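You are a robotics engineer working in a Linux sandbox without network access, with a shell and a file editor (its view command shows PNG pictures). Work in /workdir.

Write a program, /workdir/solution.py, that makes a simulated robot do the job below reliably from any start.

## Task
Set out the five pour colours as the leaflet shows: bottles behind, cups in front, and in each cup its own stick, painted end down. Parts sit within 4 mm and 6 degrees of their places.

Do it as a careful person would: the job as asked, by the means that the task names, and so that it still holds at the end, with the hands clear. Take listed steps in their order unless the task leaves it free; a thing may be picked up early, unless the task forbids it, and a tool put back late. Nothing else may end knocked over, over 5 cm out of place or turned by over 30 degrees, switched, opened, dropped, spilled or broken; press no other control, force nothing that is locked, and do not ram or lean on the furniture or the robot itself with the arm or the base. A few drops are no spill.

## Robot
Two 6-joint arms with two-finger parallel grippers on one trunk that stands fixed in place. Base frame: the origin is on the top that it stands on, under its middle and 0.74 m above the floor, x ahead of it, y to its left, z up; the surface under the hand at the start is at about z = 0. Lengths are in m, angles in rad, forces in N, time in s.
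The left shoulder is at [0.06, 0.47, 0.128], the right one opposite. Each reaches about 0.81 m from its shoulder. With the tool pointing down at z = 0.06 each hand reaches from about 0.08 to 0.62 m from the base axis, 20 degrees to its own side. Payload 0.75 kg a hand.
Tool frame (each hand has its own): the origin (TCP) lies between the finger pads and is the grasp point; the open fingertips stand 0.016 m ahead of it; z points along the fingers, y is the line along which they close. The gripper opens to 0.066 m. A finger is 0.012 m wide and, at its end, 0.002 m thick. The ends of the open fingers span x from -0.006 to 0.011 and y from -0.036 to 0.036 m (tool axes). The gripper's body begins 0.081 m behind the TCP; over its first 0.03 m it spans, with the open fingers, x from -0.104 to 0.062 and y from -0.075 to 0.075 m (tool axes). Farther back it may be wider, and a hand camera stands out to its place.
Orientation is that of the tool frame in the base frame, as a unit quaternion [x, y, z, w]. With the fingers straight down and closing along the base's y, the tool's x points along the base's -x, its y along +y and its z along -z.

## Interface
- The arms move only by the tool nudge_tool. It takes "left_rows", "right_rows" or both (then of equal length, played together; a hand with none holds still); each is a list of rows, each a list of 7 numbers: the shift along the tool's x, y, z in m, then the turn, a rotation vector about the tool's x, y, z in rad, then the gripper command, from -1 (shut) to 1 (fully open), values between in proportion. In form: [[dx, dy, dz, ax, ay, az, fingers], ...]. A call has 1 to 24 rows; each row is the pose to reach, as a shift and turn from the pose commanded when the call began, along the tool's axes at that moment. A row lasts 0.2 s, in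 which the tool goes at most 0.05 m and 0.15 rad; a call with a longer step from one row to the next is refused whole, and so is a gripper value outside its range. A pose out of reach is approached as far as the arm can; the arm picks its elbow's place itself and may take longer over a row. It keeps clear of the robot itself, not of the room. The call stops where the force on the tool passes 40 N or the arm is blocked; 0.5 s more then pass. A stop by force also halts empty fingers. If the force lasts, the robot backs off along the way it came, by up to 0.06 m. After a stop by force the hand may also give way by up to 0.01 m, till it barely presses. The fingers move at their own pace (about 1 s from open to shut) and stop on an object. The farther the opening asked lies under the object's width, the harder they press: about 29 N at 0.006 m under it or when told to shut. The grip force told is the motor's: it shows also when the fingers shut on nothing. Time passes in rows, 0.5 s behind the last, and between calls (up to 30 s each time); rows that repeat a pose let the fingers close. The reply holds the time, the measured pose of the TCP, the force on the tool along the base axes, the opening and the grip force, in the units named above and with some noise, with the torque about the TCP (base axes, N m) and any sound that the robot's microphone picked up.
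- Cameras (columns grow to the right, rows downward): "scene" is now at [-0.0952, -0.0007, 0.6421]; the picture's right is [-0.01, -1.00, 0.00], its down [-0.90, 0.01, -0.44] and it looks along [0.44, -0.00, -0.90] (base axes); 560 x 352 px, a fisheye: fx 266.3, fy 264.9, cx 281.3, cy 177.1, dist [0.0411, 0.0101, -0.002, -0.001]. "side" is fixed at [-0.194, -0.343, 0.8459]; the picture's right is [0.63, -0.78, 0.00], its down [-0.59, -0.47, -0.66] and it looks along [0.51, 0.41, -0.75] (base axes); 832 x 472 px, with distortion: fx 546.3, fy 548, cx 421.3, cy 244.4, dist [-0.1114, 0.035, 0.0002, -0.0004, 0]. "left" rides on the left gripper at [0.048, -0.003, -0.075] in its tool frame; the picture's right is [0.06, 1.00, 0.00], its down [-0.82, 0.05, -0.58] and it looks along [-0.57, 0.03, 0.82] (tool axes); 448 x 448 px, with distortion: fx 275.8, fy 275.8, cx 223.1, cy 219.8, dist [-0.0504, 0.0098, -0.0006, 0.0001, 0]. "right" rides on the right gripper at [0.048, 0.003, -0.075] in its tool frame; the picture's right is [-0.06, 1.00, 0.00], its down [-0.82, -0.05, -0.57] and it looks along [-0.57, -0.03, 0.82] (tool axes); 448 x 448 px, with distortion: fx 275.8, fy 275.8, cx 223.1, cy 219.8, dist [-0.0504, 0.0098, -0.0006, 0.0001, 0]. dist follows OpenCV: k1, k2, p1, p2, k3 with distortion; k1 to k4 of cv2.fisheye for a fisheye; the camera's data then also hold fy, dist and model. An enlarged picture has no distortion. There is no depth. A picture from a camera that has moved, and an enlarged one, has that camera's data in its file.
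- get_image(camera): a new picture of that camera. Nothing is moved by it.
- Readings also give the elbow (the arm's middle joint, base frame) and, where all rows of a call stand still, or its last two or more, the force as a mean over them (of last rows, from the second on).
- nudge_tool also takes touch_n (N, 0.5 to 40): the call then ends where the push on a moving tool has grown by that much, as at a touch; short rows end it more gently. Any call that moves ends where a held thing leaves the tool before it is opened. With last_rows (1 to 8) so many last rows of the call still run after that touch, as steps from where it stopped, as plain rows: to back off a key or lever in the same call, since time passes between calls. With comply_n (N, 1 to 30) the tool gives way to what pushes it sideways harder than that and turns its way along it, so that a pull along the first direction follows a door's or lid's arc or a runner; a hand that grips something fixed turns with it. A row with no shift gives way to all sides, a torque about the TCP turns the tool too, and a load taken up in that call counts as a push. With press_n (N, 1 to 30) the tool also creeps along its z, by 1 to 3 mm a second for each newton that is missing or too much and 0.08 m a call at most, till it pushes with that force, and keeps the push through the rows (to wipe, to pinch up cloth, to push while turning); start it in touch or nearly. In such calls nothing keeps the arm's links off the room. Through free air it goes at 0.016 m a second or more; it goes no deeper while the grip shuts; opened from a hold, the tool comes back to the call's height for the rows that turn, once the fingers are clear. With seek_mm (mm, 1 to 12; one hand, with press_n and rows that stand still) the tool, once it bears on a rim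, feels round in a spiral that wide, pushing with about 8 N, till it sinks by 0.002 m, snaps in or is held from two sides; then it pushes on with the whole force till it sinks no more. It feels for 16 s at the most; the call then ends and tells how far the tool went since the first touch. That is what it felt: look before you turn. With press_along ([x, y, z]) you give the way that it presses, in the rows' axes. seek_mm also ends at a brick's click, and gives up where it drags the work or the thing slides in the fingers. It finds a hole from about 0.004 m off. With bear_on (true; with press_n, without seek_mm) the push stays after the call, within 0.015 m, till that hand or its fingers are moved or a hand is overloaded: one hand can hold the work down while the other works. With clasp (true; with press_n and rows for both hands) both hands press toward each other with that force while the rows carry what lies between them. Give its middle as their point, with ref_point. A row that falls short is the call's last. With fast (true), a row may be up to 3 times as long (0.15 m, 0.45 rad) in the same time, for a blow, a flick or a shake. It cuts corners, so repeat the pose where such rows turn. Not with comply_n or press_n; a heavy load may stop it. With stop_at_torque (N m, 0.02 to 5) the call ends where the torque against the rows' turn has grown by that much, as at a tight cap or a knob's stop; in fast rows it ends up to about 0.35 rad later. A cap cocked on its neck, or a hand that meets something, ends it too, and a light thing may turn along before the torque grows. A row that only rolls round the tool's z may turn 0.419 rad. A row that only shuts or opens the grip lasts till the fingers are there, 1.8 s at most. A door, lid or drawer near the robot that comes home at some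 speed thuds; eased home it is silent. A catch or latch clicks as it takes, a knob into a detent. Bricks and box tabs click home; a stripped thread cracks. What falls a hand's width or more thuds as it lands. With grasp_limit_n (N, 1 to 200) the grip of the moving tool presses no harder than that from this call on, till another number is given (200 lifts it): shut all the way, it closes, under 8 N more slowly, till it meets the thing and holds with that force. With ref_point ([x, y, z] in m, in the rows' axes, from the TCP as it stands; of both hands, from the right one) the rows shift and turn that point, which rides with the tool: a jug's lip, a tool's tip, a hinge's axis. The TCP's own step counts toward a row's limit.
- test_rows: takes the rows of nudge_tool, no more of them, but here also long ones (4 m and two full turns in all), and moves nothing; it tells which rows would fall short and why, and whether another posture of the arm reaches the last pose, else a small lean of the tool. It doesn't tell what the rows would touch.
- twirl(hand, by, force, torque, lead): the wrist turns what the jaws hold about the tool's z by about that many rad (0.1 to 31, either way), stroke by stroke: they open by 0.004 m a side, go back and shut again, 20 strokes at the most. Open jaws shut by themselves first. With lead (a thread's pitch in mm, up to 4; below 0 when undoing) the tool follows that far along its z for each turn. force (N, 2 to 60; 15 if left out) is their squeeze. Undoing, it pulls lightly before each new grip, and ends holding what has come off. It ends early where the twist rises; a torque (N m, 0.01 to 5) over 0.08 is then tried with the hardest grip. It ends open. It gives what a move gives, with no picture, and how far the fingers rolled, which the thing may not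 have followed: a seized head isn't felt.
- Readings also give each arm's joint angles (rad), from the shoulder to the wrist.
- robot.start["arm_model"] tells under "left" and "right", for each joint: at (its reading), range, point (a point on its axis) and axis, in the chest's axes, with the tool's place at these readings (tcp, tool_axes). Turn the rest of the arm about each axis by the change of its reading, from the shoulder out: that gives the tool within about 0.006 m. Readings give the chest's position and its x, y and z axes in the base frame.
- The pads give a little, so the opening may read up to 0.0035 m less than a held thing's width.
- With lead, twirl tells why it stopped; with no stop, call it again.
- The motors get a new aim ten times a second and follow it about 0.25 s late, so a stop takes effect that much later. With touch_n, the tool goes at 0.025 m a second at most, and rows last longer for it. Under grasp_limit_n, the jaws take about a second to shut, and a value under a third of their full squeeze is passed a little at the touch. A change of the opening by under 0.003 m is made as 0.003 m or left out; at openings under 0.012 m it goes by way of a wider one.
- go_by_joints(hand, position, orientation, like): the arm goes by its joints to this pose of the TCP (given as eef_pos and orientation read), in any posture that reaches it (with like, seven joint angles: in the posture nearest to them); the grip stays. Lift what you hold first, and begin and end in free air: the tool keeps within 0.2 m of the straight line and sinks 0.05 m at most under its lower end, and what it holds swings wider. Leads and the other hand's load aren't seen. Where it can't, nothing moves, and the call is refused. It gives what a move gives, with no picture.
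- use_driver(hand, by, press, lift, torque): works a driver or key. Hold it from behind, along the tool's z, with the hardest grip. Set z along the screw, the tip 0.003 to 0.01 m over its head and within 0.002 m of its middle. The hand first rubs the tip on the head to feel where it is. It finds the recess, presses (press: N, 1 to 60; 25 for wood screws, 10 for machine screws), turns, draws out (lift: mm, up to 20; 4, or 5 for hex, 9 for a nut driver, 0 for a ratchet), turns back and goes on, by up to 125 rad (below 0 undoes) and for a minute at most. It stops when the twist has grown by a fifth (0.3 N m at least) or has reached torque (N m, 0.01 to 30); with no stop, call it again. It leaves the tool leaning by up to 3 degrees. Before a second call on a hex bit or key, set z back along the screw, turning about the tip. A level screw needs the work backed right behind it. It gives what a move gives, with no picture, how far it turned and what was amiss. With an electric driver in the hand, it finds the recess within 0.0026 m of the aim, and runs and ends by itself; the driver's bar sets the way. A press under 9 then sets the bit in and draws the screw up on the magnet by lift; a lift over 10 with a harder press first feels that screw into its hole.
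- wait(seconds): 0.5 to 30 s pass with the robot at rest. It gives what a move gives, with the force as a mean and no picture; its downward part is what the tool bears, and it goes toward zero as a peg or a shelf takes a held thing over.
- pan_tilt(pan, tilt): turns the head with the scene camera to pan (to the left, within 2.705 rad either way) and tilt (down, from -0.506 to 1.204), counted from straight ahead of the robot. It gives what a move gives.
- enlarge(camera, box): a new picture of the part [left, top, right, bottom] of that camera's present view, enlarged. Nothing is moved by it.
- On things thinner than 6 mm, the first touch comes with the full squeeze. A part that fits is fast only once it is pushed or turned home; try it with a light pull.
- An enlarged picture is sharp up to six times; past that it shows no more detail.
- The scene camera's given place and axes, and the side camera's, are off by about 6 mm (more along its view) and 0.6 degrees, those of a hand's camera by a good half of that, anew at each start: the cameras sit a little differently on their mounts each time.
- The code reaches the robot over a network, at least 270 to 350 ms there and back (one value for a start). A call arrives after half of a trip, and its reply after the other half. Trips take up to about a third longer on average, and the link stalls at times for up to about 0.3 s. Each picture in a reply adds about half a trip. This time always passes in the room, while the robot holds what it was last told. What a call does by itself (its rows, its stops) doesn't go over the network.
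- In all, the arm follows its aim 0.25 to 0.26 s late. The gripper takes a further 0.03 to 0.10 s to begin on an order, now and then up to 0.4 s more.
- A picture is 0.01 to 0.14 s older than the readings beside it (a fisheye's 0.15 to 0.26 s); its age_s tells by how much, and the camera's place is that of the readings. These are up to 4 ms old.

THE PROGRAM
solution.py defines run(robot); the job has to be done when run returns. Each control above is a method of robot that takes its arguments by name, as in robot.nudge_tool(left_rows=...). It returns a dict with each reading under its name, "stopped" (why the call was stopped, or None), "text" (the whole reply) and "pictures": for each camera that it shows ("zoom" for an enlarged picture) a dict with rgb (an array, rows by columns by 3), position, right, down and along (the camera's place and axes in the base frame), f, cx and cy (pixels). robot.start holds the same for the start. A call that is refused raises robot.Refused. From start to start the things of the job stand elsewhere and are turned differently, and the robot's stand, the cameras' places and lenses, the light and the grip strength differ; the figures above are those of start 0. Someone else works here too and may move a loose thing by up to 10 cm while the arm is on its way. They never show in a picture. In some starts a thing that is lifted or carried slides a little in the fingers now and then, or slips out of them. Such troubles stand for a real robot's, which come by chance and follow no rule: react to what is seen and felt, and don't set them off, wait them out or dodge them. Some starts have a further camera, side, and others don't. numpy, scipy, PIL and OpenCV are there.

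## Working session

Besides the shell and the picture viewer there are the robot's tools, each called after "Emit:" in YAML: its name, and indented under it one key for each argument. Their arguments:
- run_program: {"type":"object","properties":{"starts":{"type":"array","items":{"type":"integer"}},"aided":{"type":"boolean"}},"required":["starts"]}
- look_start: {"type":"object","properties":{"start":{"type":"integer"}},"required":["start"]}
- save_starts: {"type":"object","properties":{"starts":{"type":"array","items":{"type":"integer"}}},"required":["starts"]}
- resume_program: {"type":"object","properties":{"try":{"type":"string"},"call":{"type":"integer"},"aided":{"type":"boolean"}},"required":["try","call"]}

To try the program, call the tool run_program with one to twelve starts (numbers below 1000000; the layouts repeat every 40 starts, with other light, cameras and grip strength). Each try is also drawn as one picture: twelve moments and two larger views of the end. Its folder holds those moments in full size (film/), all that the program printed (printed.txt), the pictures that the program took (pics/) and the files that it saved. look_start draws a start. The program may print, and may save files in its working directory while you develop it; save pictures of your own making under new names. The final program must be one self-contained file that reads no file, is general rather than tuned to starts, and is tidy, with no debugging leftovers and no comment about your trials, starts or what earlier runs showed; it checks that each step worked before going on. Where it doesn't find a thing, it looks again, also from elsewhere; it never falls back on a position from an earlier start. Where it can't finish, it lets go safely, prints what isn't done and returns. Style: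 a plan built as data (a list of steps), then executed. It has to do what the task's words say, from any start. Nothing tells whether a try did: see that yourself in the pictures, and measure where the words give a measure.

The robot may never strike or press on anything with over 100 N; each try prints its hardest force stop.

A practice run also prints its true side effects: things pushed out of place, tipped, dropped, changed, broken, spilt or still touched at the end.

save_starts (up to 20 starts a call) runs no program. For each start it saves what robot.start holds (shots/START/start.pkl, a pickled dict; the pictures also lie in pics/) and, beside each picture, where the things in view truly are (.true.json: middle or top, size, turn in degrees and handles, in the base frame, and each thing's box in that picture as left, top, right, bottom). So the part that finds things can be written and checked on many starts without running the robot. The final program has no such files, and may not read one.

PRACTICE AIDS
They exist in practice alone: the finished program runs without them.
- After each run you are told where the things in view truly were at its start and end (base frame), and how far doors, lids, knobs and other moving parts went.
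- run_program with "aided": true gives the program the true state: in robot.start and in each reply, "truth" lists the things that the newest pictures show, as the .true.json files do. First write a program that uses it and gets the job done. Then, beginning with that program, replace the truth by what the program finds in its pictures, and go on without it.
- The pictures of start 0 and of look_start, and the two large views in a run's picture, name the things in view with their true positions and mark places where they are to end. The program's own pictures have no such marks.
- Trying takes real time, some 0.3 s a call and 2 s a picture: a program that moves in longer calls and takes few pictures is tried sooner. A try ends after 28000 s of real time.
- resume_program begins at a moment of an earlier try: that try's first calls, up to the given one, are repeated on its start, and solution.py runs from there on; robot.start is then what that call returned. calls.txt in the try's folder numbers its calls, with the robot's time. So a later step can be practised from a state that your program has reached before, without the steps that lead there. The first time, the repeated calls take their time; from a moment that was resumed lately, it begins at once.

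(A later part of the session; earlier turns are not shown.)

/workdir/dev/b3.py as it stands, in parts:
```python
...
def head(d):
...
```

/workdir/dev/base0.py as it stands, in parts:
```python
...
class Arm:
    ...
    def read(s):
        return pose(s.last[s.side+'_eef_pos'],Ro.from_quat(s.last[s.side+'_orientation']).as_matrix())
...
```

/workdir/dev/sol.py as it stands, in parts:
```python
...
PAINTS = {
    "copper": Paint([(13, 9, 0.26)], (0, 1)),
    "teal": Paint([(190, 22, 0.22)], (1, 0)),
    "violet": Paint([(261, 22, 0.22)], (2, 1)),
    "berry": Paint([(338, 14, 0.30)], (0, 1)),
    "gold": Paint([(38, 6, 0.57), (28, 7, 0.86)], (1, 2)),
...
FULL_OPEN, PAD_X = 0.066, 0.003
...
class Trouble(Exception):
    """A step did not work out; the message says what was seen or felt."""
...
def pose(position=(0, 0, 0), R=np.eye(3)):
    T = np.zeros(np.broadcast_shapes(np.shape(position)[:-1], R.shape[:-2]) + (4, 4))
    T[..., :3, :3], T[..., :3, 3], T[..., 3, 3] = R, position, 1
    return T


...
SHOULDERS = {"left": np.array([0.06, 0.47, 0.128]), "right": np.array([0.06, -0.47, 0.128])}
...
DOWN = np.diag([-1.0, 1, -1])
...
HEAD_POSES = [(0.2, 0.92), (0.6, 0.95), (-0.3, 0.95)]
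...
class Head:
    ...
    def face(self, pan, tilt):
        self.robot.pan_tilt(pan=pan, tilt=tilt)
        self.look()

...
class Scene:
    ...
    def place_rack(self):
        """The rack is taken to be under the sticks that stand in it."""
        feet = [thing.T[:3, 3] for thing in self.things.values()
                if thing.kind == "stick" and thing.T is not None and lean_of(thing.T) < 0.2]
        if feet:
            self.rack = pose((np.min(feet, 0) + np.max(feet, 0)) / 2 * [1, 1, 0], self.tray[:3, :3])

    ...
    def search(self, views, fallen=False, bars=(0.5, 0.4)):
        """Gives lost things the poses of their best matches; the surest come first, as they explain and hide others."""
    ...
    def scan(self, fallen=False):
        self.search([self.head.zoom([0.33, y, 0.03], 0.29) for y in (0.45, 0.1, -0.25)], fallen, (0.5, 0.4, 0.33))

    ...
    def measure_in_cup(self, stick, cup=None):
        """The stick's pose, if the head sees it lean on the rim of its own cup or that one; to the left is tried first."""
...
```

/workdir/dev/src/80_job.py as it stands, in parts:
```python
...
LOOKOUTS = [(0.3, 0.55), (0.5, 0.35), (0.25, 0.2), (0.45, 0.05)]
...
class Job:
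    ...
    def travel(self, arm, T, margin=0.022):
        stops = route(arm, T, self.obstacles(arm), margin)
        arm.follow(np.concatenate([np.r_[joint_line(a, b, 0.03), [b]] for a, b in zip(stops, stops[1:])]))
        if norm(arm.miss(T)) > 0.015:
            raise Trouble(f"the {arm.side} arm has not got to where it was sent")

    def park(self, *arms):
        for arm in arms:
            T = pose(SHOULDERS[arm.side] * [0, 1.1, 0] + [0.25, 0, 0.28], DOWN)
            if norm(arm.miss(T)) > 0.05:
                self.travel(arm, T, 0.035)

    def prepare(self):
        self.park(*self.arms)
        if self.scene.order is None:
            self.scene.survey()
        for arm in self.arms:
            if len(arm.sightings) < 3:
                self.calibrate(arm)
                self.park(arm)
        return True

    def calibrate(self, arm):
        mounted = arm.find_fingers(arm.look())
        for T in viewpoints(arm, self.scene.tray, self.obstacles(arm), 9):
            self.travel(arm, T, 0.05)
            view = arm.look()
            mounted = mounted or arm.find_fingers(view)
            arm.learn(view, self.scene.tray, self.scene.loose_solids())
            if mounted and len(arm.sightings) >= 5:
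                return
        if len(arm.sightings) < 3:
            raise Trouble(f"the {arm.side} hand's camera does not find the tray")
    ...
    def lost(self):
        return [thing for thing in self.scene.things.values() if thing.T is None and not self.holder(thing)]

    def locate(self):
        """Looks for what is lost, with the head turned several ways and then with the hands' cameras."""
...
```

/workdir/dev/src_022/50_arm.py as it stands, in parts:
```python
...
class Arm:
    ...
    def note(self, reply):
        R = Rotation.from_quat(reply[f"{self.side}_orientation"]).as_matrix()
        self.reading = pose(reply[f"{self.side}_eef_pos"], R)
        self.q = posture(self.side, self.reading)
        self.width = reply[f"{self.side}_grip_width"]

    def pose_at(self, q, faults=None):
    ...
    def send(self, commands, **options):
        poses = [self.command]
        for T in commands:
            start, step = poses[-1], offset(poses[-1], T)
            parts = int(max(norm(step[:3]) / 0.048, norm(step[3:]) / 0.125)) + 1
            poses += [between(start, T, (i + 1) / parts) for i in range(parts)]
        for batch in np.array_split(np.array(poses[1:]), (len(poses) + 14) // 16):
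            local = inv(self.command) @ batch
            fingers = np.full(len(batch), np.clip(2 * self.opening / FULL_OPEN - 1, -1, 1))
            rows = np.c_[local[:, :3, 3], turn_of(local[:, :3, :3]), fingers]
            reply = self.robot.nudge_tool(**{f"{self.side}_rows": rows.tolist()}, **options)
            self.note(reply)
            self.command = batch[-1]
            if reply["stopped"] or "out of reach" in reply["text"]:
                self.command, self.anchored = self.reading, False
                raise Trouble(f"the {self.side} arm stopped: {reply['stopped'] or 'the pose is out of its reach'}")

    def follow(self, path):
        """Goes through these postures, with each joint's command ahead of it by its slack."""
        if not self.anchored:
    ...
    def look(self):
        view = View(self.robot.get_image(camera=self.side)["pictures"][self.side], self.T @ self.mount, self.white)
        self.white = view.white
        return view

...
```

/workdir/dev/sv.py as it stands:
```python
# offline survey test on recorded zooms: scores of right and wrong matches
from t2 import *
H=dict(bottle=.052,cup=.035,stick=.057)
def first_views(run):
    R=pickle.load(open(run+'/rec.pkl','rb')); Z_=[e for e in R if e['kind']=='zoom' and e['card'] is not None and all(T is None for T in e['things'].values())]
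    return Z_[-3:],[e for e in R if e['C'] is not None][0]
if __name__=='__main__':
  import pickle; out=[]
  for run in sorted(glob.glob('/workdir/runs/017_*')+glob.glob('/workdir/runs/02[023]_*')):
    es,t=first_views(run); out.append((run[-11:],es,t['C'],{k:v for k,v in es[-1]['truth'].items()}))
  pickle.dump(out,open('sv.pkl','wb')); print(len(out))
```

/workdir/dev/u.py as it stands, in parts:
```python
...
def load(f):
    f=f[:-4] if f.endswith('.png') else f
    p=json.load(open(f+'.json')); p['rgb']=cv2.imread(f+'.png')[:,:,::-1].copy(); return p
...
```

```bash
cd /workdir/dev; cat dbg.py chaos.py; cat fa.py; cat t2.py t3.py st.py lg.sh
```

```text
# ---- development recorder
import pickle, time, traceback, os, sys
np.set_printoptions(precision=1, suppress=True, linewidth=200)
LOG = open('log.txt', 'w'); REC = []; DEV = dict(calls=0, pic=0, truth={}, job=None, clock=0, t0=time.time())
def say(*a):
    print('%d/%.0fs' % (DEV['calls'], DEV['clock']), *a, file=LOG, flush=True)
class Spy:
    def __init__(s, r):
        s.r = r; s.start = dict(r.start); s.Refused = r.Refused
        if r.start.get('clock', 0) > 1:
            s.start = dict(r.wait(seconds=0.5)); s.start['pictures'] = {c: r.get_image(camera=c)['pictures'][c] for c in ('left', 'right')}
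        s.take(s.start)
    def take(s, reply):
        DEV['clock'] = reply.get('clock', DEV['clock'])
        t = reply.get('truth')
        if t is not None:
            t = t['things'] if isinstance(t, dict) and 'things' in t else t
            for x in t:
                n = x['name']; c = [c for c in PAINTS if c in n.split()]; k = [k for k in ('bottle', 'cup', 'stick') if k in n]
                DEV['truth'][(k[0], c[0]) if c else n] = dict(x, call=DEV['calls'])
            DEV.setdefault('first', dict(DEV['truth']))
    def __getattr__(s, name):
        def call(**k):
            DEV['calls'] += 1
            try: reply = DEV['chaos'](s.r, k) if name == 'nudge_tool' and 'chaos' in DEV else getattr(s.r, name)(**k)
            except s.r.Refused as e:
                say('REFUSED', name, e); raise
            s.take(reply)
            for p in reply.get('pictures', {}).values(): p['call'] = DEV['calls']; DEV['last'] = p
            if reply.get('stopped') or 'out of reach' in reply.get('text', '') or 'sound' in reply.get('text', '').lower() or 'heard' in reply.get('text', '').lower(): say('REPLY', name, 'STOPPED', reply.get('stopped'), [l for l in reply['text'].split('\n') if not l.startswith(('left_', 'right_', 'chest', 'head', 'clock'))][:6].__repr__()[:500])
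            DEV['reply'] = reply
            return reply
        return call
def to_mine():
    f = DEV.get('first', {}).get(('stick', 'teal'))
    if f is None or DEV['job'].scene.tray is None: return None
    return DEV['job'].scene.tray @ inv(pose([0.2965, 0.15 + round((f['centre'][1] - 0.037) / 0.05) * 0.05, 0]))
def versus(thing, T):
    t = DEV['truth'].get((thing.kind, thing.colour)); C = to_mine()
    if t is None or C is None or T is None: return ''
    h = dict(bottle=.052, cup=.035, stick=.057)[thing.kind]
    return 'err %s tilt %.1f/%s%s' % ((apply(T, Z * h) - apply(C, t['centre'])) * 1e3, np.degrees(lean_of(T)), t['tilt'], '' if t['call'] == DEV['calls'] else ' (old %d)' % t['call'])
_vinit = View.__init__
def vinit(s, picture, *a, **k):
    _vinit(s, picture, *a, **k); s.picture = picture
View.__init__ = vinit
_fit = fit_outline
def fit_outline(view, outline, T, frame, spread, solids=(), reaches=(3, 2, 1.5)):
    f = _fit(view, outline, T, frame, spread, solids, reaches)
    who = getattr(outline, '__self__', None); name = outline.__name__ if who is None else who.kind + '_' + who.colour
    im = cv2.resize(np.asarray(view.picture['rgb'])[:, :, ::-1], None, fx=2, fy=2, interpolation=cv2.INTER_CUBIC).copy()
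    for TT, col in ((T, (0, 0, 255)), (f.T, (0, 255, 0))):
        for u in project_outline(view, outline, TT, solids)[1]: cv2.circle(im, (int(u[0] * 2 + 1), int(u[1] * 2 + 1)), 1, col, -1)
    os.makedirs('fits', exist_ok=True); cv2.imwrite('fits/%03d_%s.jpg' % (view.picture.get('call', 0), name), im, [1, 85])
    say('   fit', name, f.matched, '%.2f' % f.share, 'moved', offset(T, f.T) * 1e3, versus(who, f.T) if who else '')
    return f
def keep(kind, view, **k):
    REC.append(dict(kind=kind, picture=view.picture, T=view.T.copy(), white=view.white, truth={a: dict(b) for a, b in DEV['truth'].items()}, C=to_mine(), tray=DEV['job'].scene.tray,
                    things={a: b.T for a, b in DEV['job'].scene.things.items()}, rack=DEV['job'].scene.rack, card=DEV['job'].scene.card, **k))
def wrap_method(cls, name, before=None, after=None):
    f = getattr(cls, name, None)
    if f is None: return
    def g(s, *a, **k):
        if before: before(s, *a, **k)
        r = f(s, *a, **k)
        if after: after(r, s, *a, **k)
        return r
    setattr(cls, name, g)
def force(a): return np.array(DEV['reply'].get(a.side + '_ft_force', [0, 0, 0]))
wrap_method(Arm, 'glide', after=lambda r, s, *T, **k: say('      glide', s.side[0], offset(s.T, T[-1]) * 1e3, 'F', force(s), 'w %.1f' % (s.width * 1e3)))
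wrap_method(Arm, 'settle', after=lambda r, s, T, *a, **k: say('      settle', s.side[0], offset(s.T, T) * 1e3, 'F', force(s), 'w %.1f' % (s.width * 1e3)))
wrap_method(Scene, 'measure_in_cup', after=lambda r, s, t, c=None: (r is not None or c is None) and say('   INCUP', t, c, None if r is None else (r[:3, 3] - (c or s.things['cup', t.colour]).T[:3, 3]) * 1e3, versus(t, r), DEV['truth'].get(('stick', t.colour), {}).get('yaw')))
wrap_method(Arm, 'set_fingers', after=lambda r, s, *a, **k: say('   fingers', s.side, '%.1f' % (s.width * 1e3), DEV['reply'].get(s.side + '_grip_force'), force(s)))
def _lb(s, view, *a): DEV['before'] = s.T; keep('learn', view, side=s.side, q=s.q, mount=s.mount, tool=s.T)
wrap_method(Arm, 'learn', _lb, lambda r, s, *a: say('   learn', s.side, r, offset(DEV['before'], s.T) * 1e3, (s.faults * 1e3).round().astype(int).tolist()))
def _look(r, s):
    keep('look', r, side=s.side, q=s.q, mount=s.mount, tool=s.T, load=s.load and (s.load.kind, s.load.colour), hold=s.hold, width=s.width, reading=s.reading)
wrap_method(Arm, 'look', after=_look)
wrap_method(Head, 'zoom', after=lambda r, s, *a: keep('zoom', r, arms=[dict(T=x.T, q=x.q, load=x.load and (x.load.kind, x.load.colour), hold=x.hold, width=x.width) for x in DEV['job'].arms]))
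wrap_method(Job, '__init__', before=lambda s, r: DEV.update(job=s))
wrap_method(Job, 'travel', after=lambda r, s, arm, T, *a: say('   travel', arm.side, arm.T[:3, 3] * 1e3, 'miss', offset(arm.T, T) * 1e3))
wrap_method(Job, 'carry_out', lambda s, st: s.is_done(st) or say('STEP', st, 'real %.0f' % (time.time() - DEV['t0'])))
wrap_method(Job, 'pick', lambda s, t, c: say(' PICK', c.arm.side, t, 'tilt %.0f cost %.1f' % (np.degrees(np.arctan2(-c.grasp[2, 0], -c.grasp[2, 2])), c.cost), t.T[:3, 3] * 1e3, versus(t, t.T)))
wrap_method(Job, 'place', lambda s, arm, g, *a: say(' PLACE', arm.side, arm.load, g.T[:3, 3] * 1e3))
for _n in ('make_room', 'put_aside', 'secure'): wrap_method(Job, _n, lambda s, a, _n=_n: say(' ' + _n.upper(), getattr(a, 'load', a)))
wrap_method(Job, 'hand_over', lambda s, arm, *a: say(' HANDOVER', arm.side))
def _hb(s, arm, *a): DEV['hold'] = arm.hold
wrap_method(Job, 'look_at_load', _hb, lambda r, s, arm, *a: say('   hold', r, offset(DEV['hold'], arm.hold) * 1e3))
wrap_method(Scene, 'survey', after=lambda r, s: [say(s.order, s.tray[:3, 3] * 1e3)] + [say('  ', t, versus(t, t.T) if t.T is not None else None) for t in s.things.values()])
wrap_method(Scene, 'review', after=lambda r, s, *a: r and say('  REVIEW', [(str(t), versus(t, t.T)) for t in r]))
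wrap_method(Job, 'locate', before=lambda s: DEV.update(lost=s.lost()), after=lambda r, s: say('  LOCATE', [(str(t), None if t.T is None else (t.T[:3, 3] * 1e3, versus(t, t.T))) for t in DEV['lost']]))
wrap_method(Job, 'recover', after=lambda r, s: say('  RECOVERED', [str(a.load) for a in s.arms]))
_tinit = Trouble.__init__
def tinit(s, *a):
    _tinit(s, *a); say('TROUBLE', *a)
Trouble.__init__ = tinit
_run = run
def _shut(s, arm):
    for i in range(2):
        arm.set_fingers(0, grasp_limit_n=20); arm.set_fingers(FULL_OPEN if i else 0.026)
if os.path.exists('/workdir/dev/shut.txt'): wrap_method(Job, 'calibrate', _shut)
def run(robot):
    try: _run(Spy(robot))
    except Exception:
        say(traceback.format_exc()); print(traceback.format_exc()[-500:])
    say('END real %.0f' % (time.time() - DEV['t0'])); print('calls', DEV['calls'], 'real %.0f' % (time.time() - DEV['t0']))
    pickle.dump(REC, open('rec.pkl', 'wb'))
# ---- state snapshots for resume_program: /workdir/dev/resume.txt names a state file
def _dump(s, st):
    d = dict(arms=[{k: ([tuple(x) for x in v] if k == 'sightings' else v) for k, v in vars(a).items() if k not in ('robot', 'load', 'how')} for a in s.arms],
             scene={k: v for k, v in vars(s.scene).items() if k not in ('head', 'things')}, things={k: t.T for k, t in s.scene.things.items()},
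             mount=s.head.mount, first=DEV.get('first'), truth=DEV['truth'], calls=DEV['calls'])
    os.makedirs('states', exist_ok=True); pickle.dump(d, open('states/%03d_%s_%s.pkl' % (DEV['calls'], st.kind, st.colour), 'wb'))
wrap_method(Job, 'carry_out', _dump)
_prepare = Job.prepare
def prepare(s):
    f = '/workdir/dev/resume.txt'
    if DEV['clock'] < 1 or not os.path.exists(f): return _prepare(s)
    d = pickle.load(open(open(f).read().strip(), 'rb'))
    for a, x in zip(s.arms, d['arms']): vars(a).update(x, anchored=False, mishaps=[]); a.note(s.robot.start); a.sightings = [Sighting(*y) for y in a.sightings]
    vars(s.scene).update(d['scene']); s.head.mount = d['mount']; DEV['calls'] = d['calls']
    if d['first']: DEV['first'] = d['first']; DEV['truth'] = d['truth']
    for k, T in d['things'].items(): s.scene.things[k].T = T
    s.head.look()
    return True
Job.prepare = prepare
# ---- induced drops, for testing the recovery only; /workdir/dev/chaos.txt lists the kinds
def _chaos_setup(s, r):
    seed = int(abs(sum(r.start['left_eef_pos'])) * 1e4) + int(abs(sum(r.start['right_eef_pos'])) * 1e4)
    rng = np.random.default_rng(seed); kinds = open('/workdir/dev/chaos.txt').read().split()
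    doomed = {(k, list(PAINTS)[rng.integers(5)]): rng.uniform(2, 10) for k in kinds}; since = {}
    say('DOOMED', doomed)
    def chaos(robot, k):
        side = 'left' if 'left_rows' in k else 'right'; arm = [a for a in s.arms if a.side == side][0]
        key = arm.load and (arm.load.kind, arm.load.colour)
        if key in doomed and arm.opening == 0:
            since.setdefault(key, DEV['clock']); rows = k[side + '_rows']; n = int((since[key] + doomed[key] - DEV['clock']) / 0.2)
            if n < len(rows):
                del doomed[key]; rows = rows[:max(n, 1)]; last = rows[-1][:6] + [min(2 * (arm.width + 0.008) / 0.066 - 1, 1)]
                robot.nudge_tool(**{side + '_rows': rows + [last] * 2})
                reply = dict(robot.nudge_tool(**{side + '_rows': [[0] * 6 + [-1]]})); reply['stopped'] = 'the held thing left the tool (induced)'
                say('CHAOS', key, 'at', np.array(reply[side + '_eef_pos']) * 1e3)
                return reply
        return robot.nudge_tool(**k)
    DEV['chaos'] = chaos
wrap_method(Job, '__init__', after=lambda _, s, r: _chaos_setup(s, r))
# offline test of finding fallen things: fa.py run...
from u import *
import sol
H=dict(bottle=.052,cup=.035,stick=.057)
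def scene_of(e):
    sc=Scene(None); sc.tray,sc.rack,sc.card=e['tray'],e['rack'],e['card']
    for k,T in e['things'].items(): sc.things[k].T=T
    return sc
def fallen(e):
    for k,t in e['truth'].items():
        if isinstance(k,tuple) and t['tilt']>12 and not(k[0]=='stick' and t['tilt']<35): yield k,t
ims=[]
for run in sys.argv[1:]:
    R=pickle.load(open(f'/workdir/runs/{run}/rec.pkl','rb')); seen=set()
    for e in R:
        if e['kind']!='zoom' or e['C'] is None: continue
        held=[a['load'] for a in e['arms']]
        for k,t in fallen(e):
            if k in held or t['call']!=e['picture'].get('call'): continue
            v=View(e['picture'],e['T'],e['white']); c=apply(e['C'],t['centre']); key=(k,tuple(np.round(t['centre'],2)),round(v.scale(c),-2))
            if key in seen or not v.holds(v.px(c),40): continue
            seen.add(key); sc=scene_of(e); th=sc.things[k]; th.T=None; t0=time.time(); m=sc.matches(v,k[1],[th],True); m.sort(key=lambda m:-m.score)
            im=bgr(v)
            if m:
                T=m[0].T; f=sc.refit(v,th,T); dots(im,project_outline(v,th.outline,T,[])[1])
                print(run,t['call'],k,'sc %.1f'%(v.scale(c)/1e3),[round(float(x.score),2) for x in m],'share %.2f'%f.share,'err',(apply(T,Z*H[k[0]])-c)*1e3,'lean %.0f/%d'%(np.degrees(lean_of(T)),t['tilt']),'%.1fs'%(time.time()-t0))
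            else: print(run,t['call'],k,'NONE',c)
            h=int(v.scale(c)*.085); im=cv2.resize(crop(im,v.px(c),h),(300,300)); cv2.putText(im,'%s %d'%(run[-7:],t['call']),(2,14),0,.5,(0,255,255)); ims.append(im)
ims+=[0*ims[0]]*(-len(ims)%6); cv2.imwrite('m.png',np.concatenate([np.concatenate(ims[i:i+6],1) for i in range(0,len(ims),6)][:6]))
from t3 import *
from st import *
def scene_of(e):
    sc=Scene(None); sc.tray,sc.rack,sc.card=e['tray'],e['rack'],e['card']
    for k,T in e['things'].items(): sc.things[k].T=T
    return sc
def view(e): return View(e['picture'],e['T'],e['white'])
if __name__=='__main__':
  R=pickle.load(open('/workdir/runs/023_start34/rec.pkl','rb'))
  for e in [e for e in R if e['kind']=='zoom'][4:7]:
    sc=scene_of(e); print(e['picture']['call'],[(str(m.thing),round(float(m.score),2),m.T[:3,3]*1e3) for m in sc.matches(view(e),'gold',list(sc.things.values()),False)])
from u import *
def pics(run,calls):
    R=pickle.load(open(f'/workdir/runs/{run}/rec.pkl','rb'))
    return [e for c in calls for e in R if e['picture'].get('call')==c and e['kind']!='learn']
if __name__=='__main__':
    ims=[]
    for a in sys.argv[2:]:
        run,calls=a.split(':')
        for e in pics(run,list(map(int,calls.split(',')))):
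            im=cv2.resize(e['picture']['rgb'][:,:,::-1],(int(sys.argv[1]),)*2); cv2.putText(im,'%s %d'%(run[-7:],e['picture']['call']),(2,14),0,.5,(0,255,255)); ims.append(im)
    n=min(len(ims),1500//int(sys.argv[1])); ims+=[0*ims[0]]*(-len(ims)%n); cv2.imwrite('m.png',np.concatenate([np.concatenate(ims[i:i+n],1) for i in range(0,len(ims),n)]))
# rebuild a Job offline from a run's state file
from off import *
def job_of(run,state):
    d=pickle.load(open(f'/workdir/runs/{run}/states/{state}.pkl','rb')); sc,arms,_=world(0)
    job=Job.__new__(Job); job.scene,job.arms,job.sought=sc,arms,[]
    for a,x in zip(arms,d['arms']): vars(a).update(x)
    vars(sc).update(d['scene'])
    for k,T in d['things'].items(): sc.things[k].T=T
    return job
#!/bin/bash
# lg.sh RUN pattern [n] : condensed log from the first match on
grep -v "   fit \|learn \|settle " /workdir/runs/$1/log.txt | grep -A${3:-40} -m1 "$2" | cut -c1-${4:-190}
```

```bash
cd /workdir/dev; cat sim.py; cat u.py; cat ic.py; cat sv3.py; ls /workdir /workdir/tries 2>/dev/null | tail -60
```

```text
# kinematic dry run of the whole job on the saved layouts: sim.py first last [seed]
from off import *
import collections,traceback
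rng=np.random.default_rng(0); ST=collections.Counter(); G={}
def follow(s,path):
    path=np.array(path); job=G['job']; s.width=s.opening or s.width
    if G.get('check',1):
        sol_=[x for x in job.obstacles(s,G.get('skip'))]
        gap=s.clearance(path,hand_spheres(max(s.opening,s.width)),sol_).min()
        if gap<-0.002 and 'D' in os.environ: print(s.clearance(path,hand_spheres(max(s.opening,s.width)),sol_)*1e3, s.opening,s.width)
        if gap<-0.002: G['log'].append('GAP %.0f %s %s'%(gap*1e3,G['what'],'/'.join(f.name for f in traceback.extract_stack()[-4:-1])))
    G['way']+=norm(np.diff(np.r_[[s.q],path],axis=0)*JOINT_LEVERS).sum()
    if s.load: G['top']=max(G['top'],apply(s.pose_at(path)@s.hold,[[0,0,0]])[:,0,2].max())
    s.q=path[-1]+rng.normal(size=6)*.001
Arm.follow=follow; Arm.look=lambda s:None; Arm.learn=lambda s,*a:True
def fingers(s,o,**k): s.opening=o; s.width=o or G['width']
Arm.set_fingers=fingers
_take=Job.take
def take(s,arm,thing,T,c):
    G['width']=c.how.width; G['skip']=thing; _take(s,arm,thing,T,c); G['skip']=None
Job.take=take
Job.look_at_load=lambda s,a,v=None:True
Scene.review=lambda s,h:[]; Scene.measure=lambda s,v,t,T,r:T
Scene.measure_in_cup=lambda s,t:pose(s.things['cup',t.colour].T[:3,3])@leaning_stick()
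def recover(s):
    for a in s.arms: a.mishaps.append(a.q)
Job.recover=recover
def locate(s):
    for t in s.lost(): t.T=G['T0'][t.kind,t.colour]
Job.locate=locate
_route=sol.route
def route(*a):
    t=time.time()
    try: r=_route(*a); ST['stops%d'%len(r)]+=1; return r
    finally: G['rt'].append(time.time()-t)
sol.route=route
_t=Trouble.__init__
def ti(s,*a): _t(s,*a); G['log'].append('T:'+a[0]+' @'+G['what'])
Trouble.__init__=ti
sol.print=lambda *a:None
for n in('hand_over','put_aside'):
    def w(n=n,f=getattr(Job,n)):
        def g(s,*a): G['log'].append(n[:4]+':'+G['what']); return f(s,*a)
        return g
    setattr(Job,n,w())
_pick=Job.pick
def pick(s,t,c): G['picks'].append('%s%s%d(%.1f)'%(c.arm.side[0],t.kind[0],tilt(c.grasp),c.cost)); _pick(s,t,c)
Job.pick=pick
_place=Job.place
def place(s,a,g,grasp): G['picks'].append('>%s%.1f'%('_' if lean_of(g.T)>.8 else '^' if g.T[2,3]<.008 else '',s.leaving(a,g).cost)); _place(s,a,g,grasp)
Job.place=place
def make(i,seed=0):
    global rng
    rng=np.random.default_rng(i*100+seed)
    sc,arms,shift=world(i); job=Job.__new__(Job); job.scene,job.arms,job.sought=sc,arms,[]; job.robot=type("R",(),dict(Refused=KeyError))
    job.head=sc.head=type('H',(),dict(zoom=lambda *a:None))()
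    for a in arms:
        T=a.T; a.faults=rng.normal(size=18)*FAULT_SPREAD*np.r_[[.5]*9,[.9]*3,[.5]*6]; a.q=a.joints_for(T)
    G.update(job=job,log=[],rt=[],way=0,top=0,picks=[],what='',T0={k:t.T for k,t in sc.things.items()},skip=None); return job,shift
if __name__=='__main__':
  for i in range(int(sys.argv[1]),int(sys.argv[2])):
    job,shift=make(i,int(sys.argv[3]) if len(sys.argv)>3 else 0); t0=time.time(); plan=[s for s in make_plan(job.scene) if job.scene.things[s[:2]].T is not None and (s.kind!='stick' or job.scene.things['cup',s.colour].T is not None)]
    job.sought=job.lost(); Job.locate=lambda s:[setattr(t,'T',G['T0'][t.kind,t.colour]) for t in s.lost()]
    for st in plan: G['what']=st.colour[:3]+st.kind[0]; job.carry_out(st)
    print(i,'%.2f'%shift,'undone',[s.colour+s.kind for s in plan if not job.is_done(s)],'t %.0f route %.0f max %.1f way %.1f top %.2f'%(time.time()-t0,sum(G['rt']),max(G['rt']),G['way'],G['top']),' '.join(G['picks']) if 'V' in os.environ else len(G['picks']),G['log'],flush=True)
  print(ST)
import sys; sys.path.insert(0,'/workdir/dev')
import json,glob,pickle,time,re
from sol import *
from mont import mont
np.set_printoptions(precision=1,suppress=True,linewidth=190)
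def load(f):
    f=f[:-4] if f.endswith('.png') else f
    p=json.load(open(f+'.json')); p['rgb']=cv2.imread(f+'.png')[:,:,::-1].copy(); return p
def lv(f): p=load(f); return View(p,camera_pose(p))
def truth(i):
    th={}
    for f in glob.glob(f'/workdir/shots/{i%40}/pics/*.true.json'):
        for t in json.load(open(f))['things']:
            n=t['name']; c=[c for c in PAINTS if c in n.split()]; k=[k for k in('bottle','cup','stick') if k in n]
            th[(k[0],c[0]) if c else n]=np.array(t['centre'])
    return th
def bgr(v,sc=1): return cv2.resize(np.clip(v.rgb[:,:,::-1]*170,0,255).astype(np.uint8),None,fx=sc,fy=sc,interpolation=cv2.INTER_CUBIC)
def dots(im,uv,sc=1,col=(0,255,0),r=1):
    for u in uv: cv2.circle(im,tuple(int(round(x)) for x in np.clip((u+0.5)*sc-0.5,-9999,9999)),r,col,-1)
    return im
def crop(im,c,h):
    x,y=int(c[0]),int(c[1]); return cv2.copyMakeBorder(im,h,h,h,h,0)[max(y,0):max(y,0)+2*h,max(x,0):max(x,0)+2*h]
# offline test of measure_in_cup: ic.py runs...
from u import *
import sol
class H:
    def zoom(s,*a): return s.v
_f=sol.fit_outline; F=[]
def f(*a,**k):
    r=_f(*a,**k); F.append(r); return r
sol.fit_outline=f
E=[];ims=[]
import os
K=float(os.environ.get('K',1))
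def small(p):
    n=int(560*K); k=n/560; p=dict(p); p['rgb']=cv2.resize(np.asarray(p['rgb']),(n,n),interpolation=cv2.INTER_AREA); p['f']*=k
    if 'fy' in p: p['fy']*=k
    p['cx']=(p['cx']+.5)*k-.5; p['cy']=(p['cy']+.5)*k-.5; return p

for d in sys.argv[1:]:
    R={e['picture'].get('call'):e for e in pickle.load(open(f'/workdir/runs/{d}/rec.pkl','rb')) if e['kind']=='zoom'}
    for l in open(f'/workdir/runs/{d}/log.txt'):
        if 'INCUP' not in l: continue
        call=int(l.split('/')[0]); c=l.split()[3]; e=R[call]; h=H(); h.v=View(small(e['picture']),e['T'],e['white']); sc=Scene(h); sc.tray=e['tray']
        for k,T in e['things'].items(): sc.things[k].T=T
        t=e['truth'].get(('stick',c)); F.clear(); T=sc.measure_in_cup(sc.things['stick',c])
        if T is None: print(d,call,c,'None',t['centre'],t['tilt'],max(x.share for x in F[1:])); continue
        err=(apply(T,Z*.057)-apply(e['C'],t['centre']))*1e3+[1.2,0,0]; dl=np.degrees(lean_of(T))-t['tilt']; hd=np.degrees(np.arctan2(-T[0,2],T[1,2]))
        E.append([*err,dl,F[-1].share,len(F)])
        if abs(err).max()>3 or abs(dl)>4 or len(F)>2 or F[-1].share<.75: print(d,call,c,err,'tilt %.1f/%d heading %.0f yaw %d share %.2f n %d'%(np.degrees(lean_of(T)),t['tilt'],hd,t['yaw'],max(x.share for x in F[1:]),len(F)),t['call']==call)
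E=np.array(E); np.set_printoptions(precision=2); print(len(E),E.mean(0),E.std(0),E.min(0),E.max(0))
from sv import *
D=pickle.load(open('sv.pkl','rb')); errs=[]
for run,es,C,tr in D[int(sys.argv[1])::2]:
    sc=scene_of(es[0]); t0=time.time(); sc.search([view(e) for e in es],False,(0.5,0.4,0.33)); bad=[]
    for k,t in sc.things.items():
        if k not in tr: continue
        e=None if t.T is None else (apply(t.T,Z*H[k[0]])-apply(C,tr[k]['centre']))*1e3
        if e is None or norm(e)>4.5: bad.append((k,e))
    print(run,'%.1f'%(time.time()-t0),bad) if bad else 0
print(time.time()-t0)
/workdir:
dev
pics
runs
shots
solution.py
start0
```

```bash
cd /workdir/dev; cp -r src src_023; python3 - <<'E'
import re
def sub(f,a,b):
    s=open(f).read(); assert s.count(a)==1,(f,a,s.count(a)); open(f,'w').write(s.replace(a,b))
f='src/50_arm.py'
sub(f,'''        self.width = reply[f"{self.side}_grip_width"]
''','''        self.width, force = reply[f"{self.side}_grip_width"], reply[f"{self.side}_grip_force"]
        self.empty = self.width < (0.0004 if force > 2 else 0.004)
''')
sub(f,'''                raise Trouble(f"the {self.side} arm stopped: {reply['stopped'] or 'the pose is out of its reach'}")
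''','''                raise Trouble(f"the {self.side} arm stopped: {reply['stopped'] or 'the pose is out of its reach'}")
            if self.load and self.empty:
                raise Trouble(f"{self.load} has slipped out of the {self.side} hand")
''')
f='src/80_job.py'
sub(f,'''                self.park(arm)
        return True

    def calibrate''','''                self.park(arm)
        if self.lost():
            self.locate()
        self.scene.place_rack()
        return True

    def calibrate''')
sub(f,'''        self.park(*self.arms)
        for stick, colour in itertools.product(self.lost(), PAINTS):
            cup = self.scene.things["cup", colour]
            if stick.kind == "stick" and stick.T is None and cup.T is not None:
                stick.T = self.scene.measure_in_cup(stick, cup)
        for pan, tilt in HEAD_POSES:
            if self.lost():
                self.head.face(pan, tilt)
                self.scene.scan(self.lost(), fallen=True)
        self.head.face(*HEAD_POSES[0])
        for arm in self.arms:
            for x, y in LOOKOUTS:
                if self.lost() and not arm.load:
                    arm.opening = FULL_OPEN
                    self.travel(arm, pose([x, y * np.sign(SHOULDERS[arm.side][1]), 0.27], DOWN), 0.04)
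                    self.scene.search([arm.look()], self.lost(), fallen=True)
            self.park(arm)
        self.sought = self.lost()
''','''        scene = self.scene
        self.park(*self.arms)
        for pan, tilt in HEAD_POSES[:1] + HEAD_POSES:
            pass
''')
E
grep -n "stopped" /workdir/runs/023_start3*/log.txt | grep -v induced | cut -c1-200 | head; grep -h "   fingers" /workdir/runs/023_start3*/log.txt /workdir/runs/022*/log.txt | awk '{w=$4+0; if (w<4) print $4, $5}' | sort -n | awk '{k=$1; n[k]++; if(!(k in lo)||$2<lo[k])lo[k]=$2; if($2>hi[k])hi[k]=$2} END{for(k in n) print k,n[k],lo[k],hi[k]}' | sort -n
```

```text
/workdir/runs/023_start31/log.txt:1712:753/1570s REPLY nudge_tool STOPPED stopped in row 9 (right hand): the force on the tool passed its limit at 42 N (the readings are from after the stop); the comm
/workdir/runs/023_start31/log.txt:1713:753/1570s TROUBLE the right arm stopped: stopped in row 9 (right hand): the force on the tool passed its limit at 42 N (the readings are from after the stop); th
/workdir/runs/023_start31/log.txt:1720:768/1601s REPLY nudge_tool STOPPED stopped in row 8 (right hand): the force on the tool passed its limit at 44 N (the readings are from after the stop); the comm
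/workdir/runs/023_start31/log.txt:1721:768/1601s TROUBLE the right arm stopped: stopped in row 8 (right hand): the force on the tool passed its limit at 44 N (the readings are from after the stop); th
/workdir/runs/023_start31/log.txt:1728:783/1631s REPLY nudge_tool STOPPED stopped in row 8 (right hand): the force on the tool passed its limit at 48 N (the readings are from after the stop); the comm
/workdir/runs/023_start31/log.txt:1729:783/1631s TROUBLE the right arm stopped: stopped in row 8 (right hand): the force on the tool passed its limit at 48 N (the readings are from after the stop); th
0.0 89 0.0 26.6
0.1 8 0.0 0.1
0.2 7 0.0 0.1
0.3 6 0.0 0.2
0.4 1 0.1 0.1
0.5 8 0.0 0.2
0.6 1 0.0 
0.7 8 0.0 33.4
0.8 41 0.1 33.4
0.9 33 28.0 33.5
1.0 15 21.3 31.1
1.1 16 20.7 23.3
1.2 1 22.1 22.1
1.3 1 20.6 20.6
```

```bash
cd /workdir/dev; sed -n 1660,1740p /workdir/runs/023_start31/log.txt | grep -v "   fit " | cut -c1-200
```

```text
745/1552s    INCUP the gold stick the gold cup [17.9  6.   5.2] err [-27.3 -23.8  31.5] tilt 32.5/75 134.0
747/1557s   LOCATE [('the gold stick', (array([270.2, -52.5,  15.4]), 'err [-27.3 -23.8  31.5] tilt 32.5/75'))]
749/1557s  PICK right the berry stick tilt 62 cost 3.2 [446.7 -51.1   5.5] err [-1.4  0.3 -0.5] tilt 2.8/3
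751/1567s    travel right [447.6 -94.   95.5] miss [-2.3 -1.  -4.7 -2.6 14.3 -3.1]
753/1570s REPLY nudge_tool STOPPED stopped in row 9 (right hand): the force on the tool passed its limit at 42 N (the readings are from after the stop); the commanded pose is now the measured one ["ri
753/1570s TROUBLE the right arm stopped: stopped in row 9 (right hand): the force on the tool passed its limit at 42 N (the readings are from after the stop); the commanded pose is now the measured on
760/1581s       glide r [-0.8  0.2  0.3  6.4  5.7 -2.5] F [ 7.4  4.3 -2.6] w 26.0
760/1581s   RECOVERED ['None', 'None']
762/1588s    travel right [ 250.6 -517.6  281. ] miss [-0.6  0.6 -1.   2.4  0.9 -2.6]
764/1588s  PICK right the berry stick tilt 62 cost 3.6 [447.7 -51.2   5.1] err [-0.6  0.2 -1. ] tilt 2.9/3
766/1598s    travel right [446.6 -96.2  91.1] miss [-1.4  1.1 -0.9  1.6  0.9 -1.2]
768/1601s REPLY nudge_tool STOPPED stopped in row 8 (right hand): the force on the tool passed its limit at 44 N (the readings are from after the stop); the commanded pose is now the measured one ["ri
768/1601s TROUBLE the right arm stopped: stopped in row 8 (right hand): the force on the tool passed its limit at 44 N (the readings are from after the stop); the commanded pose is now the measured on
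775/1611s       glide r [-0.9  0.7  0.5  1.1  1.8  1.6] F [ 7.8  4.5 -3.3] w 26.0
775/1611s   RECOVERED ['None', 'None']
777/1619s    travel right [ 250.  -517.8  280.5] miss [-0.   0.8 -0.5  4.4 -1.   1.4]
779/1619s  PICK right the berry stick tilt -62 cost 3.9 [449.1 -51.4   4.8] err [ 0.3  0.1 -1.3] tilt 3.1/3
781/1628s    travel right [447.1 -99.8  86.8] miss [-1.7  1.6 -2.   4.7  7.2  0.8]
783/1631s REPLY nudge_tool STOPPED stopped in row 8 (right hand): the force on the tool passed its limit at 48 N (the readings are from after the stop); the commanded pose is now the measured one ["ri
783/1631s TROUBLE the right arm stopped: stopped in row 8 (right hand): the force on the tool passed its limit at 48 N (the readings are from after the stop); the commanded pose is now the measured on
790/1642s       glide r [-0.7 -0.3  0.4  2.1  3.8 -2.1] F [ 7.5  3.9 -3.4] w 26.0
790/1642s   RECOVERED ['None', 'None']
792/1649s    travel right [ 249.7 -518.1  281.2] miss [ 0.3  1.1 -1.2 -1.7 -1.1 -0.6]
794/1649s  PICK left the berry stick tilt -30 cost 3.9 [449.9 -51.4   4.6] err [ 0.7  0.1 -1.5] tilt 3.2/3
797/1661s    travel left [446.7 -14.5 146.1] miss [ 1.5  0.9  1.7 -1.9  6.4  3.9]
799/1664s       glide l [ 1.3  0.4 -0.2 -2.3 -0.2 -0.7] F [-7.4 10.  -2. ] w 26.2
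799/1664s       settle l [ 1.3  0.4 -0.2 -2.3 -0.2 -0.7] F [-7.4 10.  -2. ] w 26.2
800/1666s    fingers left 0.9 33.0 [-3.6  3.6  0.7]
801/1669s       glide l [ 0.6 -0.2  0.7 -0.4 -1.   2.3] F [-10.   11.2  -3.2] w 0.9
```

```bash
cd /workdir/dev; head -30 /workdir/runs/023_start31/log.txt | grep -v "   fit" | cut -c1-160; grep -n "STEP\|CHAOS\|TROUBLE\|PICK\|LOCATE" /workdir/runs/023_start31/log.txt | tail -42 | cut -c1-170; python3 - <<'E'
import pickle
R=pickle.load(open('/workdir/runs/023_start31/rec.pkl','rb'))
print([(e['picture'].get('call'),e['kind']) for e in R if 745<e['picture'].get('call',0)<800])
print(R[-1]['rack'], R[-1]['card'])
E
ls /workdir/runs/023_start31 /workdir/runs/023_start31/pics | head -30
```

```text
0/0s DOOMED {('bottle', 'teal'): 5.7052749613110265, ('cup', 'teal'): 3.302029994210672, ('stick', 'copper'): 9.39273933006696}
2/5s    travel left [252.5 517.4 280.1] miss [-2.5 -0.4 -0.1  0.  -2.   4. ]
4/9s    travel right [ 250.2 -516.9  279.5] miss [-0.2 -0.1  0.5  2.   0.   2. ]
14/11s ['copper', 'teal', 'violet', 'berry', 'gold'] [290.5 100.6  -0. ]
14/11s    the copper bottle err [ 0.8 -1.1  0. ] tilt 0.0/0
14/11s    the teal bottle err [-0.  -1.1  0. ] tilt 0.0/0
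14/11s    the violet bottle err [ 0.6 -0.7  0. ] tilt 0.0/0
14/11s    the berry bottle err [0.1 0.1 0. ] tilt 0.0/0
14/11s    the gold bottle err [ 0.7 -0.3  0. ] tilt 0.0/0
14/11s    the copper cup err [ 1.4  1.1 -0. ] tilt 0.0/0
14/11s    the teal cup err [ 0.4  0.9 -0. ] tilt 0.0/0
14/11s    the violet cup err [2.9 1.2 0. ] tilt 0.0/0
14/11s    the berry cup err [ 1.4  0.8 -0. ] tilt 0.0/0
14/11s    the gold cup err [ 2.3  2.  -0. ] tilt 0.0/0
14/11s    the copper stick err [-0.6  1.9  0. ] tilt 0.0/3
14/11s    the teal stick err [1.9 0.9 0. ] tilt 0.0/3
14/11s    the violet stick err [-61.7 355.2   0. ] tilt 0.0/3
14/11s    the berry stick err [ 0.3 -0.4  0. ] tilt 0.0/3
14/11s    the gold stick err [1.2 1.  0. ] tilt 0.0/3
17/24s    travel left [245.2 300.8 203.2] miss [ 1.3  0.8 -0.  -1.2 -3.7 -0.2]
18/24s    learn left True [ -8.2   0.3   1.9 -45.1  36.8  53.3] [-1, 6, 1, -2, 0, 5, 2, -2, -1, -50, 0, -43, 0, 0, 0, 0, 0, 0]
20/34s    travel left [233.6 -31.8 203.5] miss [ 1.  -0.4 -0.4  2.3 -3.1  1.4]
21/34s    learn left True [ 0.4  0.5  1.3  0.4 -2.4  1. ] [0, 5, 1, -4, -2, 4, 2, -4, -2, -49, 6, -44, 0, 0, 0, 1, -1, 0]
2857:1232/2525s TROUBLE the violet stick is not where it was
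2920:1242/2538s   LOCATE [('the violet stick', (array([269.5,  90.7,  16.5]), 'err [-208.3  264.8    2.7] tilt 30.4/7'))]
2921:1243/2538s  PICK left the violet stick tilt -0 cost 3.0 [269.5  90.7  16.5] err [-208.3  264.8    2.7] tilt 30.4/7
2971:1266/2590s STEP Step(kind='stick', colour='copper', column=0) real 1926
2973:1268/2590s TROUBLE the copper stick is not where it was
2996:1276/2601s   LOCATE [('the copper stick', (array([276.1, 261.6,  17.8]), 'err [-149.3  252.9   58.2] tilt 33.8/90'))]
2998:1278/2601s TROUBLE the copper stick is not where it was
3021:1286/2612s   LOCATE [('the copper stick', (array([276.5, 260.5,  17.8]), 'err [-149.1  252.3   58.1] tilt 33.9/90'))]
3023:1288/2612s TROUBLE the copper stick is not where it was
3046:1296/2622s   LOCATE [('the copper stick', (array([275. , 260.5,  16.8]), 'err [-149.7  251.3   57.5] tilt 33.1/90'))]
3047:1297/2622s  PICK left the copper stick tilt -0 cost 1.9 [275.  260.5  16.8] err [-149.7  251.3   57.5] tilt 33.1/90
3097:1321/2674s  PICK left the copper stick tilt -0 cost 1.3 [259.2 268.8  17.2] err [-154.7  252.8   62. ] tilt 24.6/90
3147:1345/2724s STEP Step(kind='stick', colour='gold', column=4) real 2016
3148:1346/2724s  PICK left the gold stick tilt 15 cost 3.1 [265.7 -56.9  14.1] err [-28.6 -21.2  32. ] tilt 29.0/75
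3199:1373/2781s TROUBLE the gold stick is not where it was
3302:1385/2796s   LOCATE [('the gold stick', (array([264.3, -58.2,  13.5]), 'err [-29.1 -26.9  32. ] tilt 27.6/75'))]
3303:1386/2796s  PICK left the gold stick tilt 15 cost 3.2 [264.3 -58.2  13.5] err [-29.1 -26.9  32. ] tilt 27.6/75
3353:1411/2852s  PICK left the gold stick tilt -0 cost 2.9 [264.7 -62.6  14.7] err [-27.7 -22.3  33. ] tilt 28.2/75
3403:1435/2904s  PICK left the gold stick tilt -0 cost 3.3 [261.2 -75.7  15.2] err [-28.1 -25.   31.9] tilt 31.4/75
3522:1466/2960s STEP Step(kind='stick', colour='violet', column=2) real 2183
3523:1467/2960s  PICK left the violet stick tilt -0 cost 3.0 [261.6 112.7  16.4] err [-206.7  259.6    3.6] tilt 28.3/7
3573:1491/3018s  PICK left the violet stick tilt -0 cost 2.6 [268.7  98.7  17. ] err [-208.6  260.9    3.8] tilt 29.1/7
3624:1515/3068s  PICK left the violet stick tilt -0 cost 2.7 [274.7  76.9  25.8] err [-207.3  254.1    8.7] tilt 36.4/7
3675:1541/3124s TROUBLE the violet stick is not where it was
3738:1551/3138s   LOCATE [('the violet stick', (array([268.6,  99. ,  17. ]), 'err [-208.6  261.     3.8] tilt 29.1/7'))]
3739:1552/3138s  PICK left the violet stick tilt -0 cost 2.6 [268.6  99.   17. ] err [-208.6  261.     3.8] tilt 29.1/7
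3789:1574/3187s STEP Step(kind='stick', colour='copper', column=0) real 2325
3791:1576/3187s TROUBLE the copper stick is not where it was
3814:1584/3198s   LOCATE [('the copper stick', (array([263.6, 282.3,  19.3]), 'err [-150.7  252.4   58.3] tilt 36.3/90'))]
3816:1586/3198s TROUBLE the copper stick is not where it was
3839:1594/3209s   LOCATE [('the copper stick', (array([262.5, 272.3,  18. ]), 'err [-145.9  245.8   60.8] tilt 28.9/90'))]
3840:1595/3209s  PICK left the copper stick tilt 30 cost 2.8 [262.5 272.3  18. ] err [-145.9  245.8   60.8] tilt 28.9/90
3890:1618/3258s  PICK left the copper stick tilt -0 cost 1.6 [269.9 262.6  16.8] err [-152.4  253.7   59.1] tilt 30.2/90
3941:1644/3310s TROUBLE the copper stick is not where it was
3964:1652/3321s   LOCATE [('the copper stick', (array([275.7, 261.5,  17.6]), 'err [-149.5  253.    58.1] tilt 33.5/90'))]
3965:1652/3321s STEP Step(kind='stick', colour='gold', column=4) real 2411
3967:1654/3321s TROUBLE the gold stick is not where it was
4070:1666/3336s   LOCATE [('the gold stick', (array([265.8, -57.4,  14.3]), 'err [-28.4 -23.4  32.3] tilt 28.7/75'))]
4071:1667/3336s  PICK left the gold stick tilt 15 cost 3.2 [265.8 -57.4  14.3] err [-28.4 -23.4  32.3] tilt 28.7/75
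4121:1693/3393s  PICK right the gold stick tilt 30 cost 4.3 [269.7 -52.8  15. ] err [-27.4 -24.7  31.3] tilt 32.1/75
4177:1722/3453s  PICK right the gold stick tilt 30 cost 4.7 [269.  -53.1  14.6] err [-27.6 -25.7  31.2] tilt 31.6/75
4227:1748/3510s  PICK right the gold stick tilt 30 cost 4.1 [270.2 -52.5  15.4] err [-27.3 -23.8  31.5] tilt 32.4/75
[(749, 'zoom'), (764, 'zoom'), (779, 'zoom'), (794, 'zoom')]
[[ 9.99968603e-01  7.92422276e-03  8.09110403e-13  4.17585555e-01]
 [-7.92422276e-03  9.99968603e-01 -5.87664054e-13  2.49244684e-02]
 [-8.13740625e-13  5.81234500e-13  1.00000000e+00  0.00000000e+00]
 [ 0.00000000e+00  0.00000000e+00  0.00000000e+00  1.00000000e+00]] [[ 9.51761875e-01  3.06603860e-01  1.19752483e-02  5.53531696e-01]
 [-3.06625812e-01  9.51830138e-01 -3.03232184e-06  2.90295913e-01]
 [-1.13993320e-02 -3.66903420e-03  9.99928294e-01  1.78730474e-03]
 [ 0.00000000e+00  0.00000000e+00  0.00000000e+00  1.00000000e+00]]
/workdir/runs/023_start31:
calls.txt
film
film.png
fits
log.txt
pics
printed.txt
rec.pkl
solution.py
states

/workdir/runs/023_start31/pics:
000_left.json
000_left.png
000_right.json
000_right.png
000_scene.json
000_scene.png
000_side.json
000_side.png
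008_scene.json
008_scene.png
009_zoom.json
009_zoom.png
010_zoom.json
010_zoom.png
011_scene.json
011_scene.png
012_zoom.json
```

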